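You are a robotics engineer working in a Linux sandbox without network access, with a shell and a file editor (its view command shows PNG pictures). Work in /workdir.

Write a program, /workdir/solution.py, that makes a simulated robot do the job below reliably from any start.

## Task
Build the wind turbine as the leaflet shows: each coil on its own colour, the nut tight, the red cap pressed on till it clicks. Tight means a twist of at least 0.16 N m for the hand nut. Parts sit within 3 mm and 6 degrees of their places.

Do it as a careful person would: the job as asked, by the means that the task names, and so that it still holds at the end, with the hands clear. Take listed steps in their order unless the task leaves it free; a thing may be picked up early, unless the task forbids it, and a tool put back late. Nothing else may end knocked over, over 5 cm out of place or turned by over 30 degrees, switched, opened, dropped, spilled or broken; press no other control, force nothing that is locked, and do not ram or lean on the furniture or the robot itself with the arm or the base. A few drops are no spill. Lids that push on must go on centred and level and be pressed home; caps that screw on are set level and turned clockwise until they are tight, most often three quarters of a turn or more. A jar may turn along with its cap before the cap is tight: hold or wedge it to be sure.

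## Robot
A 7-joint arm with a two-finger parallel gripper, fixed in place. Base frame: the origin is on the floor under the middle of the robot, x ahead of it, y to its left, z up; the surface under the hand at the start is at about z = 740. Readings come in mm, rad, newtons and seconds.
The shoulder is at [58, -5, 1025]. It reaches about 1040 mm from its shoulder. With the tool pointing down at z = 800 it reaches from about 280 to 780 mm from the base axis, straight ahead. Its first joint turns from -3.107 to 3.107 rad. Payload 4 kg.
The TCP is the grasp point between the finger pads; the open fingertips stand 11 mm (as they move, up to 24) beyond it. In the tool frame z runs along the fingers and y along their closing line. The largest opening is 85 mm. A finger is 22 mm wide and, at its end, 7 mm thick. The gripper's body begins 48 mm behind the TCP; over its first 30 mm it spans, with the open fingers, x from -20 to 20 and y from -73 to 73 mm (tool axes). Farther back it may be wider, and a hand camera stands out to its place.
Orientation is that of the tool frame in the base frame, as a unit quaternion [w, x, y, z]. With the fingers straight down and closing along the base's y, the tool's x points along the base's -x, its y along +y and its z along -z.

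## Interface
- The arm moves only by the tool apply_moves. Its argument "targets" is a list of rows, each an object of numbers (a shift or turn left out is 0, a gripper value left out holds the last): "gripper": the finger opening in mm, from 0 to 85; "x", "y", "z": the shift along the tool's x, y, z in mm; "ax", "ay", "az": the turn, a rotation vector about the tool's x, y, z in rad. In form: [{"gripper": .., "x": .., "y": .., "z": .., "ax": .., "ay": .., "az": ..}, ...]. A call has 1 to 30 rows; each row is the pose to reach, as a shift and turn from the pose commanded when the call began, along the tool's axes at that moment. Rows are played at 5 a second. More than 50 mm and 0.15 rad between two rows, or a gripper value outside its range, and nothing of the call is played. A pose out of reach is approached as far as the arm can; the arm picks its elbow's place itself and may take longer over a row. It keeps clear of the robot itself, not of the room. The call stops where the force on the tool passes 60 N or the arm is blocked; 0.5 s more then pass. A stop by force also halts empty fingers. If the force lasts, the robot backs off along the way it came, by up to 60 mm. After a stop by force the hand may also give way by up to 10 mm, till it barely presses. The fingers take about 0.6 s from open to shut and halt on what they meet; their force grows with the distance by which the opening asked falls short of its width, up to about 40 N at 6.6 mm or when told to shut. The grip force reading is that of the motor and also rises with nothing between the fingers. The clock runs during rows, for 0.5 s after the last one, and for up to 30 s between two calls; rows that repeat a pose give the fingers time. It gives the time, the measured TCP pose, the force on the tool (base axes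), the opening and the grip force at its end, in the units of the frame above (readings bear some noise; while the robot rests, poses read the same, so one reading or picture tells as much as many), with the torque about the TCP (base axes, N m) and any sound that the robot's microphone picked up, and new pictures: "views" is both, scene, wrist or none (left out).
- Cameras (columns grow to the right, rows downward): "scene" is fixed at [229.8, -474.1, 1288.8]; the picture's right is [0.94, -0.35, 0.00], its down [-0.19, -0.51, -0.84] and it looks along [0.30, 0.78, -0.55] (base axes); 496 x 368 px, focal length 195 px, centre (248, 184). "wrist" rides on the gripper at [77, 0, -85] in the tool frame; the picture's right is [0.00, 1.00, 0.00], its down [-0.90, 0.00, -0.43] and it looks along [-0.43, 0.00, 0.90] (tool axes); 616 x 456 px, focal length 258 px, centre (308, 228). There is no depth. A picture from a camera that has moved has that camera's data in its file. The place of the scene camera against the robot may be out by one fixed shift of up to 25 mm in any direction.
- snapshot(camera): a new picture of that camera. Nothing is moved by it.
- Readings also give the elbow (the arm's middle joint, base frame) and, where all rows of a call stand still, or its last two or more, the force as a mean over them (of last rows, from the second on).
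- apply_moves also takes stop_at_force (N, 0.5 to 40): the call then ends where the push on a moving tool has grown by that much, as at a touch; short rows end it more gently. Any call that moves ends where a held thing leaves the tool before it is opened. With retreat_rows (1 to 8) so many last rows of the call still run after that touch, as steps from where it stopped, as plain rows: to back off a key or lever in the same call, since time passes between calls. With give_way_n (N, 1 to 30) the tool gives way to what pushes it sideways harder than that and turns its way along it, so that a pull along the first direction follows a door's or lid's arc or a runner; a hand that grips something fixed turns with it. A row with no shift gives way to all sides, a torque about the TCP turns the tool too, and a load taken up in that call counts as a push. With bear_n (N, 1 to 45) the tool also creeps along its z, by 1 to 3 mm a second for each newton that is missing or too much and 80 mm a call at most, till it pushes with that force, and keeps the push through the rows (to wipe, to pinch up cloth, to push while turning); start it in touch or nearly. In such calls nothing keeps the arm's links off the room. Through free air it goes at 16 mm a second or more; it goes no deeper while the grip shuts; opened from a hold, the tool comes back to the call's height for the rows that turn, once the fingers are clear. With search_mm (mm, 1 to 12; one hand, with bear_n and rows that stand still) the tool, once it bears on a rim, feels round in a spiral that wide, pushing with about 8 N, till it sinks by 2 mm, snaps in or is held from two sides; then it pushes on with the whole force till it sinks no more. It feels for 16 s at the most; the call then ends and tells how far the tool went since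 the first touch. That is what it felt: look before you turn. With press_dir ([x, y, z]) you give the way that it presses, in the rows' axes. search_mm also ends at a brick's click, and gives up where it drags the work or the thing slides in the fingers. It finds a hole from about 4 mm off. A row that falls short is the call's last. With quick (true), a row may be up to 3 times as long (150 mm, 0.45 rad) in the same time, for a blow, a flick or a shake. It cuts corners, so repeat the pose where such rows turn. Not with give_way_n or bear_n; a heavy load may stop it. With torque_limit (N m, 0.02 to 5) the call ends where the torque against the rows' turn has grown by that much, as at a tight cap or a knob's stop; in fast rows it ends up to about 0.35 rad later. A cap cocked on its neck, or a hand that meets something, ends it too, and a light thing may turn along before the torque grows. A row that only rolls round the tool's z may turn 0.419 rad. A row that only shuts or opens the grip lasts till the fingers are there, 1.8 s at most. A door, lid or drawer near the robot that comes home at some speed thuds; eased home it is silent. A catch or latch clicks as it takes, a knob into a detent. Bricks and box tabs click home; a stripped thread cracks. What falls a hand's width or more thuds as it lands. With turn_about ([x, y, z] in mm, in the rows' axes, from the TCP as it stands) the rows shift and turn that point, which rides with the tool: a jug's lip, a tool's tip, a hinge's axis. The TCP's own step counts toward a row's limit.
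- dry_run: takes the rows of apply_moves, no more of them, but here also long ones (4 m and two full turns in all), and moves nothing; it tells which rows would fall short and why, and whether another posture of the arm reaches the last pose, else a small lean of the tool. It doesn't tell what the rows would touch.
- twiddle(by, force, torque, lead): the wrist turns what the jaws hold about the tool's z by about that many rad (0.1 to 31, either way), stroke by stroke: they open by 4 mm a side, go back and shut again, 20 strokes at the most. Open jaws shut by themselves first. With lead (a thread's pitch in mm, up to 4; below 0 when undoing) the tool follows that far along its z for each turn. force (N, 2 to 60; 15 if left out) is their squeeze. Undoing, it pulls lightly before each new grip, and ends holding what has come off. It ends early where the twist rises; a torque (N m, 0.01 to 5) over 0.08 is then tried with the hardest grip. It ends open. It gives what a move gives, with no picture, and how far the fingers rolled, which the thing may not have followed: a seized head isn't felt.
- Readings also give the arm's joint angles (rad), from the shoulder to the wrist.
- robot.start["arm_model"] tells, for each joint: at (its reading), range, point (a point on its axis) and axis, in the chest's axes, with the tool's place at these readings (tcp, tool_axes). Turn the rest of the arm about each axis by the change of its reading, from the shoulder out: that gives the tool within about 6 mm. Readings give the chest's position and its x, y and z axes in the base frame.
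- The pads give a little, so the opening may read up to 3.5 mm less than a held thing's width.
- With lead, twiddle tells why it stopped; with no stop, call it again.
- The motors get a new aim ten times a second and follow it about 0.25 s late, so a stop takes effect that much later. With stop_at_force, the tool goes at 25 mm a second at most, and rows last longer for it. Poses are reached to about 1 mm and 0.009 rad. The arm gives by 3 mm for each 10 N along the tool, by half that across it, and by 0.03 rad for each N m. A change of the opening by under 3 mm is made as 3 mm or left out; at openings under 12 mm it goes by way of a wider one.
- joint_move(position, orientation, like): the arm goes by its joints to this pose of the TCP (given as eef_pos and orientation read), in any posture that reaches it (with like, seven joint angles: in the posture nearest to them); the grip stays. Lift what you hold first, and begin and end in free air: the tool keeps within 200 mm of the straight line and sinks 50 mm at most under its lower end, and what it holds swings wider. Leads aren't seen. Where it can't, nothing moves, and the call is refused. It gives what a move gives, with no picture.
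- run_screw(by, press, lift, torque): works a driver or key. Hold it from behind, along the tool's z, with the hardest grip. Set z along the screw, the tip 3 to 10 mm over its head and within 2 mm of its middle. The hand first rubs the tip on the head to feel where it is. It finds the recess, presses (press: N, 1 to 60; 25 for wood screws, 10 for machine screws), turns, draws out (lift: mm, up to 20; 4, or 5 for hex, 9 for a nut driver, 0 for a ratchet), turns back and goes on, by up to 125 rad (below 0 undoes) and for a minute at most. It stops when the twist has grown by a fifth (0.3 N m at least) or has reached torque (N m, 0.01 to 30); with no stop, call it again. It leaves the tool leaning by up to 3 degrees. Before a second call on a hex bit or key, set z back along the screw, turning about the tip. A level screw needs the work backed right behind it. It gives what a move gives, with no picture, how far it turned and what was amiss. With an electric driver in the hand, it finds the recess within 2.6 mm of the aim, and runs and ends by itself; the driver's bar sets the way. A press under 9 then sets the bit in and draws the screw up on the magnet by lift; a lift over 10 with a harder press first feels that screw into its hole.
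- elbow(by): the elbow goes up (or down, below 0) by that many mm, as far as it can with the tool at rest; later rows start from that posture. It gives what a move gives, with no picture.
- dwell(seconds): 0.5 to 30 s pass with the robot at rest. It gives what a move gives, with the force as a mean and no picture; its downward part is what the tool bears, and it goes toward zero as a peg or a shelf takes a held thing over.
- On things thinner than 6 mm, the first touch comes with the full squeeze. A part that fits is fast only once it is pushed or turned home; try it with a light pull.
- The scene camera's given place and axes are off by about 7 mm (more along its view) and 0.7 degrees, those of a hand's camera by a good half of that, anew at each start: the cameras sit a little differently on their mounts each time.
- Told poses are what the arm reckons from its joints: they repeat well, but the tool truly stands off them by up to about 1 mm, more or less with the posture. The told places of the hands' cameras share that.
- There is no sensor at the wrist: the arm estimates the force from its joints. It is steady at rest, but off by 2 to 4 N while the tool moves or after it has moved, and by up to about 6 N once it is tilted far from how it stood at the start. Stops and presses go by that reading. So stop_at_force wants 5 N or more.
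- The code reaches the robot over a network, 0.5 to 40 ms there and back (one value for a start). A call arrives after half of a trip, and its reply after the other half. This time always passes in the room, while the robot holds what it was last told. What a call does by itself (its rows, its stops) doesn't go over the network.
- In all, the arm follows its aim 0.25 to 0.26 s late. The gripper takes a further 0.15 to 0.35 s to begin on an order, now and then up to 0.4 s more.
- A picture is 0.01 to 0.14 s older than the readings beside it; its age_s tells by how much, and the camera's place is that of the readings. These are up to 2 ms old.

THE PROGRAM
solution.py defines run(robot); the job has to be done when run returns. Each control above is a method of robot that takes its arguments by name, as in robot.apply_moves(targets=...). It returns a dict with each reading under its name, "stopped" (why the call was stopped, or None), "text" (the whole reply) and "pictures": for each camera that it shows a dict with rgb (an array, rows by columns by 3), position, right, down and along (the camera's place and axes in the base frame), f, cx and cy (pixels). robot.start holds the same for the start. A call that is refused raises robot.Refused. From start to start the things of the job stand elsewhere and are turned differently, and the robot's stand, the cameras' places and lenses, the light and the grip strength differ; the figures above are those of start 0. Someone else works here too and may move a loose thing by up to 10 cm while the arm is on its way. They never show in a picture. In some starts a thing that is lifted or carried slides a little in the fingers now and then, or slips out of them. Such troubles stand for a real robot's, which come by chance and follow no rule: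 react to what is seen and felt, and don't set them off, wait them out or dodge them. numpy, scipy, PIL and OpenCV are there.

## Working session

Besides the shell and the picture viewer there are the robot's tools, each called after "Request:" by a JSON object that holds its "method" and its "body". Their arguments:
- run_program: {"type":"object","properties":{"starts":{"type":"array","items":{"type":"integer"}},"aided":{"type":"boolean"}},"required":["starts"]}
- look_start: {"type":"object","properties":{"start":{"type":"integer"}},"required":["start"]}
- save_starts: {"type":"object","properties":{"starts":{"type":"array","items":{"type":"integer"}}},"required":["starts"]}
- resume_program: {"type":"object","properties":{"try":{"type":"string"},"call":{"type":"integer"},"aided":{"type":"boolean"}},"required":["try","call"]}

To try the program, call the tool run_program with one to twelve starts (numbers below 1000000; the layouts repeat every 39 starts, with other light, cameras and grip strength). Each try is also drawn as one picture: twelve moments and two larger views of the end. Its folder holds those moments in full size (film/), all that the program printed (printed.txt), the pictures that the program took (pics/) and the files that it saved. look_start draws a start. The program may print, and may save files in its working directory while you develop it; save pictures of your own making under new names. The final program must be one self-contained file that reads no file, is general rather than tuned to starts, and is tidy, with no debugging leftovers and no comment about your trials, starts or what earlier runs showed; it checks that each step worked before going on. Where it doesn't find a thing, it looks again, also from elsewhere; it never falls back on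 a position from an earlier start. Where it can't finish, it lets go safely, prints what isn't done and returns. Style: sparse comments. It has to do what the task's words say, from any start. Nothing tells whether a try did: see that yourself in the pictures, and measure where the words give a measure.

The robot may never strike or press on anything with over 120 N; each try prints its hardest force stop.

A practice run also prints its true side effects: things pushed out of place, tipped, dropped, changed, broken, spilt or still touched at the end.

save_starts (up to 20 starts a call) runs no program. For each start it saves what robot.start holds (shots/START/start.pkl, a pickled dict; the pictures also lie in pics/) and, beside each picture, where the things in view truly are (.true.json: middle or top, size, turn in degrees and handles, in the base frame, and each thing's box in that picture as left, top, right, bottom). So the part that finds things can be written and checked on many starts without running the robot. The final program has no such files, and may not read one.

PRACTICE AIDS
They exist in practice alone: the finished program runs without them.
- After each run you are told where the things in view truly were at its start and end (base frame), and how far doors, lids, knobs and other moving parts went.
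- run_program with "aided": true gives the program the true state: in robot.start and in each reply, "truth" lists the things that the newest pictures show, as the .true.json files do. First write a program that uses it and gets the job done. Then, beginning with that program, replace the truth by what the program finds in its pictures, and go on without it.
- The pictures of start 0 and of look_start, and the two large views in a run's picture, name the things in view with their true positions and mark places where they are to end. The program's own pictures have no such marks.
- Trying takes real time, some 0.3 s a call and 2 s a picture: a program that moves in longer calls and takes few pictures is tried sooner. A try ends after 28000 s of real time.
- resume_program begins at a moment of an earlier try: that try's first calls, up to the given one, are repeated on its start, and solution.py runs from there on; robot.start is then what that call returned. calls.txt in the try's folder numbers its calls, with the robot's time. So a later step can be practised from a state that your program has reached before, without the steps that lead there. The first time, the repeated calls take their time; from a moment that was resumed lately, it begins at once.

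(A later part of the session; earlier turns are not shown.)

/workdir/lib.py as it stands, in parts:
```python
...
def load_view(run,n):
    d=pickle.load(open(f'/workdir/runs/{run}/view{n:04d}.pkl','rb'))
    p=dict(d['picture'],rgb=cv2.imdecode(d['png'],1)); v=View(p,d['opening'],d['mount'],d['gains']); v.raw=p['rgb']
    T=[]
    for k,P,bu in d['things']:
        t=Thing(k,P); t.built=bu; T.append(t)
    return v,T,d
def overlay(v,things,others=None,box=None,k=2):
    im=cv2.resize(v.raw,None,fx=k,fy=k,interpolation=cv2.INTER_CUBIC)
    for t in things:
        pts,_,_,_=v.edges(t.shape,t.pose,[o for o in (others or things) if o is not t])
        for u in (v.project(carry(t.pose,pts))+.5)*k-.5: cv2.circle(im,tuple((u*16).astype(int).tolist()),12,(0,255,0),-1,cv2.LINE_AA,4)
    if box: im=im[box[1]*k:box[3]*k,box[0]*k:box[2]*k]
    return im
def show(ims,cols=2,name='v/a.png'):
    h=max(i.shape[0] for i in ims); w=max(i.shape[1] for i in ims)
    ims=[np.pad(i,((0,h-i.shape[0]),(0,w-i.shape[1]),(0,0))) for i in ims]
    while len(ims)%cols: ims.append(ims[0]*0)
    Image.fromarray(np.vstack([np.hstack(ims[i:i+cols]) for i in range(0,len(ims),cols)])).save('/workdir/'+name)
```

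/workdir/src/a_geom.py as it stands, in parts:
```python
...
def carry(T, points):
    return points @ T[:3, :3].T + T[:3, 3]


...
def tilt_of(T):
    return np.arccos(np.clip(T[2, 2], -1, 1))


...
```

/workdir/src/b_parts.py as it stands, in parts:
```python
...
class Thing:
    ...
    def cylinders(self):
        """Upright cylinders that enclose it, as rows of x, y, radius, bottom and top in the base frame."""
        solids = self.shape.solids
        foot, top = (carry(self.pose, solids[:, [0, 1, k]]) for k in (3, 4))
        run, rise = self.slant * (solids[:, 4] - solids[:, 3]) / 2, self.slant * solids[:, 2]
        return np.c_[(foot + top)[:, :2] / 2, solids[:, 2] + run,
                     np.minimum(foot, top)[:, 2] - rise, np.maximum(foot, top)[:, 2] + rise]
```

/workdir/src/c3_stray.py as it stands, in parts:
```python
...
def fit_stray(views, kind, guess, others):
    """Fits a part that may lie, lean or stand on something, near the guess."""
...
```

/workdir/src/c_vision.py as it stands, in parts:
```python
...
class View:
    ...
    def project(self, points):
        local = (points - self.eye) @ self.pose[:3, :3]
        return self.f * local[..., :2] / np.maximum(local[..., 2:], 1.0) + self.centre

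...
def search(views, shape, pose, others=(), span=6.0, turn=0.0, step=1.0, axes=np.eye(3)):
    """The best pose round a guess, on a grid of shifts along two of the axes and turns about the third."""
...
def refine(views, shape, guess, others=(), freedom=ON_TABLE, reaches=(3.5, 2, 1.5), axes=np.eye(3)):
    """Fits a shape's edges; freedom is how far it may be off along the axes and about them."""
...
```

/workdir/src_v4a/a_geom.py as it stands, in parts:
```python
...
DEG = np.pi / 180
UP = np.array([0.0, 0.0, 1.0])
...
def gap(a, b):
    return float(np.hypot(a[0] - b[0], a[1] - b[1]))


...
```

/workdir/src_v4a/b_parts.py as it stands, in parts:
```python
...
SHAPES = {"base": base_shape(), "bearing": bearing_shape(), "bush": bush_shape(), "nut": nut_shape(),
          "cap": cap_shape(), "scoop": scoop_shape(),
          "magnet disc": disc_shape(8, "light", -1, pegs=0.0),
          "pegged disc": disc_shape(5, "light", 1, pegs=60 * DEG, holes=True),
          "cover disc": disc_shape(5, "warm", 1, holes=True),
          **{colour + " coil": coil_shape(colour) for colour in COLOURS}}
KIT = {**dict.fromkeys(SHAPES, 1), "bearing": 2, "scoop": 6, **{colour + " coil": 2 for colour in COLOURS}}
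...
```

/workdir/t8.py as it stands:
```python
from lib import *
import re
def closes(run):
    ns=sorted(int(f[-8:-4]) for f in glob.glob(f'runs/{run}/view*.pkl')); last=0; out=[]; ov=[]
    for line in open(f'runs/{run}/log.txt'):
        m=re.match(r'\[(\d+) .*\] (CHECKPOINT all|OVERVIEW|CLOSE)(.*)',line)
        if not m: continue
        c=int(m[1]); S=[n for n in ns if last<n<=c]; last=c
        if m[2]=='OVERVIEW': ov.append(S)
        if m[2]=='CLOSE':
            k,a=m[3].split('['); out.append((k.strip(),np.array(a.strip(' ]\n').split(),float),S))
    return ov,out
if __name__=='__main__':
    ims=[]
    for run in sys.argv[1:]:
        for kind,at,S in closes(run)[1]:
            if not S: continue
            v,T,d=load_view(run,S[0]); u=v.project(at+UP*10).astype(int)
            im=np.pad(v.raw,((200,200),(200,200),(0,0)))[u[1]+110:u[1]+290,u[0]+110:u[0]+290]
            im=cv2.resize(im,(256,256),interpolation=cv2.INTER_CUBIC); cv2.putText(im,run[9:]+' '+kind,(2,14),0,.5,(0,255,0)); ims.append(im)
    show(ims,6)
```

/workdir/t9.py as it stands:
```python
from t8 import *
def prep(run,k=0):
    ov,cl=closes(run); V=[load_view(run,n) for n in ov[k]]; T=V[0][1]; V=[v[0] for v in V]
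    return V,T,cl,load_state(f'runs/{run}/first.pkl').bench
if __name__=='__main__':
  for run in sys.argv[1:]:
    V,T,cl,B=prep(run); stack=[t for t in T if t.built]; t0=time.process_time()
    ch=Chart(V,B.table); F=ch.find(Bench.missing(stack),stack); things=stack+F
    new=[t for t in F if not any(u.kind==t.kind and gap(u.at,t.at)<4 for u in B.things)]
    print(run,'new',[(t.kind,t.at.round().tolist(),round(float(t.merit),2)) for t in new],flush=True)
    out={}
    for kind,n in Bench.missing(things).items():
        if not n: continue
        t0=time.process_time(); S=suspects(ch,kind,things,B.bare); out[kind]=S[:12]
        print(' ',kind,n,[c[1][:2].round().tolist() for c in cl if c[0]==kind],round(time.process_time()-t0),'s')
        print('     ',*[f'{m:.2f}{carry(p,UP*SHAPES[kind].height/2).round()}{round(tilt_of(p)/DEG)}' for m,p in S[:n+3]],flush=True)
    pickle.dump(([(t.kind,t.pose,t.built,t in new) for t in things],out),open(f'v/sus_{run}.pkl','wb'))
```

```bash
cd /workdir && cat v/o0 v/o1
cat > t10.py <<'E'
from t9 import *
ims=[]
for run in sys.argv[2:]:
    _,cl=closes(run); tt,S=pickle.load(open(f'v/sus_{run}.pkl','rb')); things=[]; jobs=[]
    for k,P,b,new in tt:
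        t=Thing(k,P); t.built=b; things.append(t)
        if new: jobs.append((k,P,t))
    for kind,L in S.items(): jobs+=[(kind,p,None) for m,p in L[:KIT[kind]//2+3]]
    seen=[]
    for kind,P,me in jobs:
        mid=carry(P,UP*SHAPES[kind].height/2); c=min(cl,key=lambda c:gap(c[1],mid))
        if gap(c[1],mid)>60 or not c[2] or any(k==kind and gap(m,mid)<12 for k,m in seen): continue
        seen.append((kind,mid))
        vs=[load_view(run,n)[0] for n in c[2]]; t0=time.process_time(); others=[t for t in things if t is not me]
        f=fit_stray(vs,kind,P,others); t=Thing(kind,f.pose)
        up=refine(vs,t.shape,search(vs,t.shape,P,others,4),others).quality if me else 0
        print(run[9:],kind,len(vs),'q',round(f.quality,2),f.count,'up',round(up,2),carry(f.pose,UP*t.shape.height/2).round(1),'tilt',round(tilt_of(f.pose)/DEG),'low',round(t.cylinders()[:,3].min(),1),round(time.process_time()-t0),'s',flush=True)
        v=vs[0]; u=v.project(mid).astype(int); r=int(v.f*(t.shape.radius*1.7+8)/np.linalg.norm(mid-v.eye))
        im=np.pad(overlay(v,[t],others,k=4),((800,800),(800,800),(0,0)))[4*(u[1]-r)+800:4*(u[1]+r)+800,4*(u[0]-r)+800:4*(u[0]+r)+800]
        im=cv2.resize(im,(240,240),interpolation=cv2.INTER_AREA); cv2.putText(im,f'{run[9:]} {kind} {f.quality:.2f}',(2,14),0,.5,(255,0,255)); ims.append(im)
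show(ims,6,sys.argv[1])
E
export OMP_NUM_THREADS=1; python3 t10.py v/a.png 019_start7 019_start10 019_start3 > v/o0 2>&1 & python3 t10.py v/b.png 019_start0 019_start18 019_start19 > v/o1 2>&1; wait; cat v/o0 v/o1
```

```text
019_start7 new [('cap', [484.0, 237.0, 740.0], 0.72)]
  bearing 1 [[448.0, 155.0]] 53 s
      0.43[478. 364. 755.]90 0.40[480. 362. 755.]90 0.36[462. 182. 755.]90 0.34[396. 332. 755.]90
  nut 1 [[475.0, 348.0]] 23 s
      0.61[478. 364. 755.]90 0.50[480. 362. 755.]90 0.42[478. 358. 747.]0 0.41[ 605. -121.  760.]90
  scoop 3 [[440.0, -449.0], [431.0, -216.0], [589.0, -265.0]] 97 s
      0.66[ 594. -267.  768.]90 0.66[ 417. -480.  768.]90 0.58[ 420. -480.  768.]90 0.56[ 417. -234.  768.]90 0.55[ 420. -234.  768.]90 0.54[ 420. -483.  768.]90
  yellow coil 1 [[516.0, -327.0]] 45 s
      0.42[646. 102. 766.]0 0.35[532. 106. 766.]0 0.33[ 508. -292.  748.]0 0.26[364.  60. 748.]0
  blue coil 1 [[531.0, 513.0]] 50 s
      0.53[598. 420. 758.]90 0.45[598. 418. 758.]90 0.45[600. 416. 758.]90 0.35[ 400. -222.  748.]0
  red coil 1 [[402.0, 364.0]] 53 s
      0.36[398. 324. 748.]0 0.32[570. 152. 766.]0 0.31[ 504. -294.  748.]0 0.31[556. 154. 766.]0
019_start10 new [('scoop', [322.0, -245.0, 740.0], 0.88), ('blue coil', [509.0, -269.0, 740.0], 1.0), ('cap', [650.0, 18.0, 740.0], 0.72), ('bush', [477.0, 286.0, 740.0], 0.68), ('nut', [490.0, -400.0, 740.0], 0.9)]
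  bearing 1 [[562.0, -164.0]] 50 s
      0.40[904. 474. 755.]90 0.36[396. 542. 755.]90 0.36[722. 284. 755.]90 0.35[916. 482. 755.]90
  yellow coil 1 [[515.0, 350.0]] 49 s
      0.82[504. 352. 756.]0 0.34[483. 142. 766.]0 0.30[567. -94. 753.]0 0.28[591. 150. 766.]0
  red coil 1 [[382.0, 511.0]] 49 s
      0.32[502. 354. 756.]0 0.31[571. 108. 766.]0 0.30[509. 206. 766.]0 0.29[507. 206. 766.]0
019_start3 new [('red coil', [414.0, -82.0, 743.0], 0.87), ('cap', [393.0, -303.0, 743.0], 0.75), ('bearing', [373.0, 490.0, 743.0], 0.7)]
  nut 1 [[474.0, -458.0]] 28 s
      0.45[ 496. -460.  759.]90 0.40[796. 146. 759.]90 0.38[621. 105. 768.]0 0.38[641. -11. 768.]0
  scoop 3 [[470.0, -349.0], [549.0, -264.0], [550.0, 187.0]] 115 s
      0.59[ 333. -273.  750.]90 0.45[558. 165. 772.]90 0.44[ 546. -291.  772.]90 0.26[ 342. -303.  772.]90 0.25[629.  34. 796.]0 0.24[357.  48. 778.]0
  pegged disc 1 [] 67 s
      0.40[528. 598. 760.]0 0.37[629.  43. 783.]7 0.20[351. 249. 765.]7 0.20[573. -30. 765.]7
019_start0 new [('bearing', [456.0, 525.0, 740.0], 1.0), ('cap', [463.0, 409.0, 740.0], 0.84)]
  bush 1 [[492.0, 300.0]] 29 s
      0.49[618. -40. 756.]90 0.47[508. 286. 751.]90 0.45[614. -64. 756.]90 0.40[682. 150. 764.]0
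  nut 1 [[569.0, -185.0]] 21 s
      0.71[ 564. -202.  756.]90 0.43[644. 150. 765.]0 0.43[618. 618. 761.]90 0.40[730. 158. 756.]90
  scoop 3 [[480.0, -385.0], [723.0, 335.0], [468.0, -145.0]] 90 s
      0.52[ 447. -168.  769.]90 0.48[ 453. -411.  769.]90 0.43[715. 332. 777.]90 0.38[712. 332. 777.]90 0.31[715. 338. 777.]90 0.27[667. 102. 793.]0
  yellow coil 1 [[614.0, -55.0]] 43 s
      0.83[618. -54. 753.]0 0.35[582. 150. 766.]0 0.31[660. 626. 753.]0 0.30[618. -46. 753.]0
  blue coil 1 [[629.0, 603.0]] 38 s
      0.57[628. 620. 763.]90 0.55[626. 620. 763.]90 0.34[737. 320. 756.]0 0.33[ 464. -386.  748.]0
019_start18 new [('cap', [363.0, -487.0, 739.0], 0.82), ('nut', [442.0, -461.0, 739.0], 0.96)]
  bearing 1 [[405.0, 370.0]] 56 s
      0.41[ 527. -167.  759.]90 0.40[394. 378. 754.]90 0.40[720.  88. 754.]90 0.39[720. 134. 754.]90
  bush 1 [[360.0, 429.0]] 34 s
      0.44[346. 448. 750.]90 0.43[512. -10. 762.]0 0.39[622. -22. 762.]0 0.33[433. 513. 755.]90
  scoop 2 [[558.0, 204.0], [579.0, -214.0]] 114 s
      0.46[603. 135. 768.]90 0.43[ 645. -201.  768.]90 0.29[ 660. -201.  745.]90 0.28[ 408. -348.  774.]0 0.28[363. -75. 774.]0
  yellow coil 1 [[457.0, 514.0]] 53 s
      0.81[439. 505. 752.]0 0.36[630. -16. 765.]0 0.35[524. -22. 765.]0 0.30[429. 487. 752.]0
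  blue coil 1 [[412.0, -395.0]] 54 s
      0.38[ 426. -392.  757.]90 0.36[602. 114. 747.]0 0.34[548. -62. 765.]0 0.34[ 632. -218.  747.]0
  red coil 1 [[500.0, -188.0]] 54 s
      0.44[ 529. -169.  752.]0 0.35[600. -64. 765.]0 0.31[558.  30. 765.]0 0.31[544.  28. 765.]0
019_start19 new [('bearing', [455.0, 296.0, 740.0], 1.0), ('blue coil', [480.0, 500.0, 740.0], 0.99), ('cap', [517.0, 303.0, 740.0], 0.71), ('nut', [516.0, 386.0, 740.0], 0.95)]
  scoop 3 [[468.0, -465.0], [485.0, -215.0], [495.0, -90.0]] 99 s
      0.50[468. -69. 769.]90 0.49[ 489. -234.  769.]90 0.40[ 489. -465.  769.]90 0.32[ 489. -252.  746.]90 0.30[480. -72. 746.]90 0.28[471. -60. 746.]90
  yellow coil 1 [[435.0, -382.0]] 49 s
      0.36[ 424. -400.  758.]90 0.35[586. 105. 766.]0 0.34[694. 105. 766.]0 0.26[ 658. -131.  753.]0
  red coil 1 [[695.0, 110.0]] 50 s
      0.68[704.  65. 766.]0 0.51[702.  69. 766.]0 0.30[604. 151. 766.]0 0.30[662.  47. 766.]0
7 cap 2 q 0.98 204 up 0.77 [484.5 235.9 748.7] tilt 87 low 737.2 1 s
7 bearing 2 q 0.31 232 up 0 [477.8 359.6 765. ] tilt 56 low 749.2 1 s
7 bearing 2 q 0.22 233 up 0 [459.3 178.1 754.1] tilt 26 low 742.1 1 s
7 bearing 2 q 0.46 276 up 0 [394.5 328.4 767.3] tilt 86 low 751.9 1 s
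7 nut 2 q 0.74 96 up 0 [477.9 362.7 756.7] tilt 87 low 740.8 1 s
7 scoop 3 q 0.82 374 up 0 [ 596.3 -258.1  768. ] tilt 90 low 739.2 3 s
7 scoop 3 q 0.75 343 up 0 [ 419.7 -468.5  767.6] tilt 90 low 738.9 3 s
7 scoop 2 q 0.77 224 up 0 [ 419.1 -232.3  767.5] tilt 90 low 738.9 3 s
7 yellow coil 2 q 0.66 234 up 0 [ 507.5 -290.2  748. ] tilt 88 low 729.7 1 s
7 blue coil 2 q 0.18 210 up 0 [ 398.7 -225.6  745.8] tilt 22 low 731.7 1 s
7 red coil 2 q 0.64 228 up 0 [394.2 327.7 754.6] tilt 90 low 736.5 1 s
7 red coil 2 q 0.25 230 up 0 [ 513.7 -288.2  754.8] tilt 66 low 735.1 2 s
10 blue coil 2 q 1.0 110 up 0.99 [ 509.5 -269.4  746.9] tilt 0 low 738.9 2 s
10 cap 3 q 0.98 306 up 0.82 [650.7  18.3 749.7] tilt 89 low 738.5 2 s
10 nut 3 q 0.76 251 up 0.71 [ 490.  -400.4  744. ] tilt 3 low 736.4 1 s
10 bearing 3 q 0.42 387 up 0 [395.9 540.7 771.9] tilt 91 low 756.9 2 s
10 yellow coil 3 q 0.97 165 up 0 [503.4 352.4 759. ] tilt 7 low 748.9 2 s
10 red coil 3 q 0.51 165 up 0 [503.1 353.6 764.4] tilt 11 low 753.2 2 s
3 red coil 2 q 1.0 110 up 1.0 [413.2 -82.4 748.4] tilt 3 low 739.4 2 s
3 cap 2 q 1.0 101 up 0.84 [ 395.5 -302.9  762. ] tilt 17 low 748.3 1 s
3 nut 3 q 0.96 119 up 0 [ 495.3 -462.6  754.4] tilt 93 low 738.5 1 s
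3 scoop 2 q 0.73 211 up 0 [556.1 164.9 768.3] tilt 90 low 739.6 3 s
3 scoop 2 q 0.76 237 up 0 [ 548.2 -281.1  768.5] tilt 90 low 739.6 3 s
3 scoop 2 q 0.34 239 up 0 [ 339.1 -298.6  794.7] tilt 97 low 763.1 3 s
0 bearing 3 q 1.0 168 up 0.99 [456.4 525.1 744.5] tilt 3 low 737.6 2 s
0 cap 3 q 0.95 320 up 0.84 [461.7 409.1 747.4] tilt 88 low 736.1 2 s
0 bush 3 q 0.39 190 up 0 [617.8 -44.  763.9] tilt 72 low 752.0 1 s
0 bush 2 q 0.71 126 up 0 [510.  286.3 749.1] tilt 90 low 738.2 1 s
0 bush 3 q 0.32 189 up 0 [614.7 -59.3 762. ] tilt 66 low 750.0 1 s
0 nut 2 q 0.72 96 up 0 [ 563.9 -201.4  755.7] tilt 86 low 739.8 1 s
0 nut 3 q 0.3 212 up 0 [624.4 617.3 769.3] tilt 66 low 753.3 1 s
0 scoop 2 q 0.72 223 up 0 [ 453.5 -161.3  768.3] tilt 90 low 739.6 2 s
0 scoop 2 q 0.7 215 up 0 [ 461.7 -406.   768.2] tilt 90 low 739.6 2 s
0 scoop 3 q 0.69 401 up 0 [714.3 324.5 775.9] tilt 89 low 746.9 4 s
0 yellow coil 3 q 1.0 165 up 0 [618.2 -51.9 750.5] tilt 3 low 741.6 2 s
0 yellow coil 3 q 0.26 144 up 0 [656.3 623.9 756.2] tilt 18 low 743.1 2 s
0 blue coil 3 q 0.75 335 up 0 [625.1 620.6 762.8] tilt 90 low 744.8 2 s
0 blue coil 3 q 0.18 340 up 0 [740.2 320.4 767.7] tilt 45 low 749.3 2 s
0 blue coil 2 q 0.22 110 up 0 [ 458.3 -387.8  739.6] tilt 15 low 727.1 1 s
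18 cap 2 q 0.95 186 up 0.72 [ 366.  -483.6  749.9] tilt 65 low 735.3 1 s
18 nut 3 q 0.84 240 up 0.78 [ 442.5 -462.2  741.8] tilt 2 low 734.4 2 s
18 bearing 2 q 0.43 232 up 0 [ 522.3 -171.8  785.7] tilt 69 low 769.5 2 s
18 bearing 2 q 0.25 232 up 0 [392.7 380.2 746.6] tilt 42 low 732.2 2 s
18 bush 2 q 0.61 132 up 0 [345.4 445.  747.8] tilt 89 low 736.9 1 s
18 scoop 2 q 0.17 201 up 0 [ 408.8 -352.3  766.6] tilt 3 low 730.0 3 s
18 yellow coil 3 q 1.0 165 up 0 [439.  505.4 750.7] tilt 3 low 741.7 2 s
18 yellow coil 3 q 0.98 165 up 0 [439.  505.2 750.7] tilt 5 low 741.1 2 s
18 blue coil 2 q 0.74 217 up 0 [ 426.9 -391.3  756. ] tilt 90 low 738.0 2 s
18 blue coil 3 q 0.27 165 up 0 [ 633.  -217.2  741.2] tilt 4 low 732.0 2 s
18 red coil 2 q 0.32 110 up 0 [ 529.7 -167.8  747.3] tilt 13 low 735.6 2 s
19 bearing 2 q 1.0 112 up 0.99 [455.7 296.  743.3] tilt 4 low 736.3 2 s
19 blue coil 3 q 1.0 165 up 1.0 [479.8 500.8 747.5] tilt 4 low 738.3 2 s
19 cap 2 q 0.99 204 up 0.8 [515.1 304.3 748.7] tilt 90 low 737.6 1 s
19 nut 3 q 0.58 235 up 0.54 [516.  385.4 744. ] tilt 4 low 736.2 1 s
19 scoop 2 q 0.75 238 up 0 [473.5 -76.4 767.8] tilt 90 low 739.1 2 s
19 scoop 2 q 0.74 238 up 0 [ 487.9 -234.7  767.1] tilt 90 low 738.3 2 s
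19 scoop 3 q 0.81 353 up 0 [ 490.2 -464.   768.1] tilt 90 low 739.2 3 s
19 scoop 2 q 0.74 236 up 0 [ 487.9 -234.7  767.1] tilt 90 low 738.3 3 s
19 scoop 2 q 0.75 238 up 0 [473.4 -76.4 767.8] tilt 90 low 739.0 3 s
19 yellow coil 2 q 0.71 228 up 0 [ 423.5 -400.7  750.5] tilt 90 low 732.5 1 s
19 yellow coil 3 q 0.2 345 up 0 [696.6 105.4 783.3] tilt 61 low 763.7 2 s
19 red coil 3 q 0.88 152 up 0 [702.3  65.5 765.6] tilt 1 low 757.3 2 s
```

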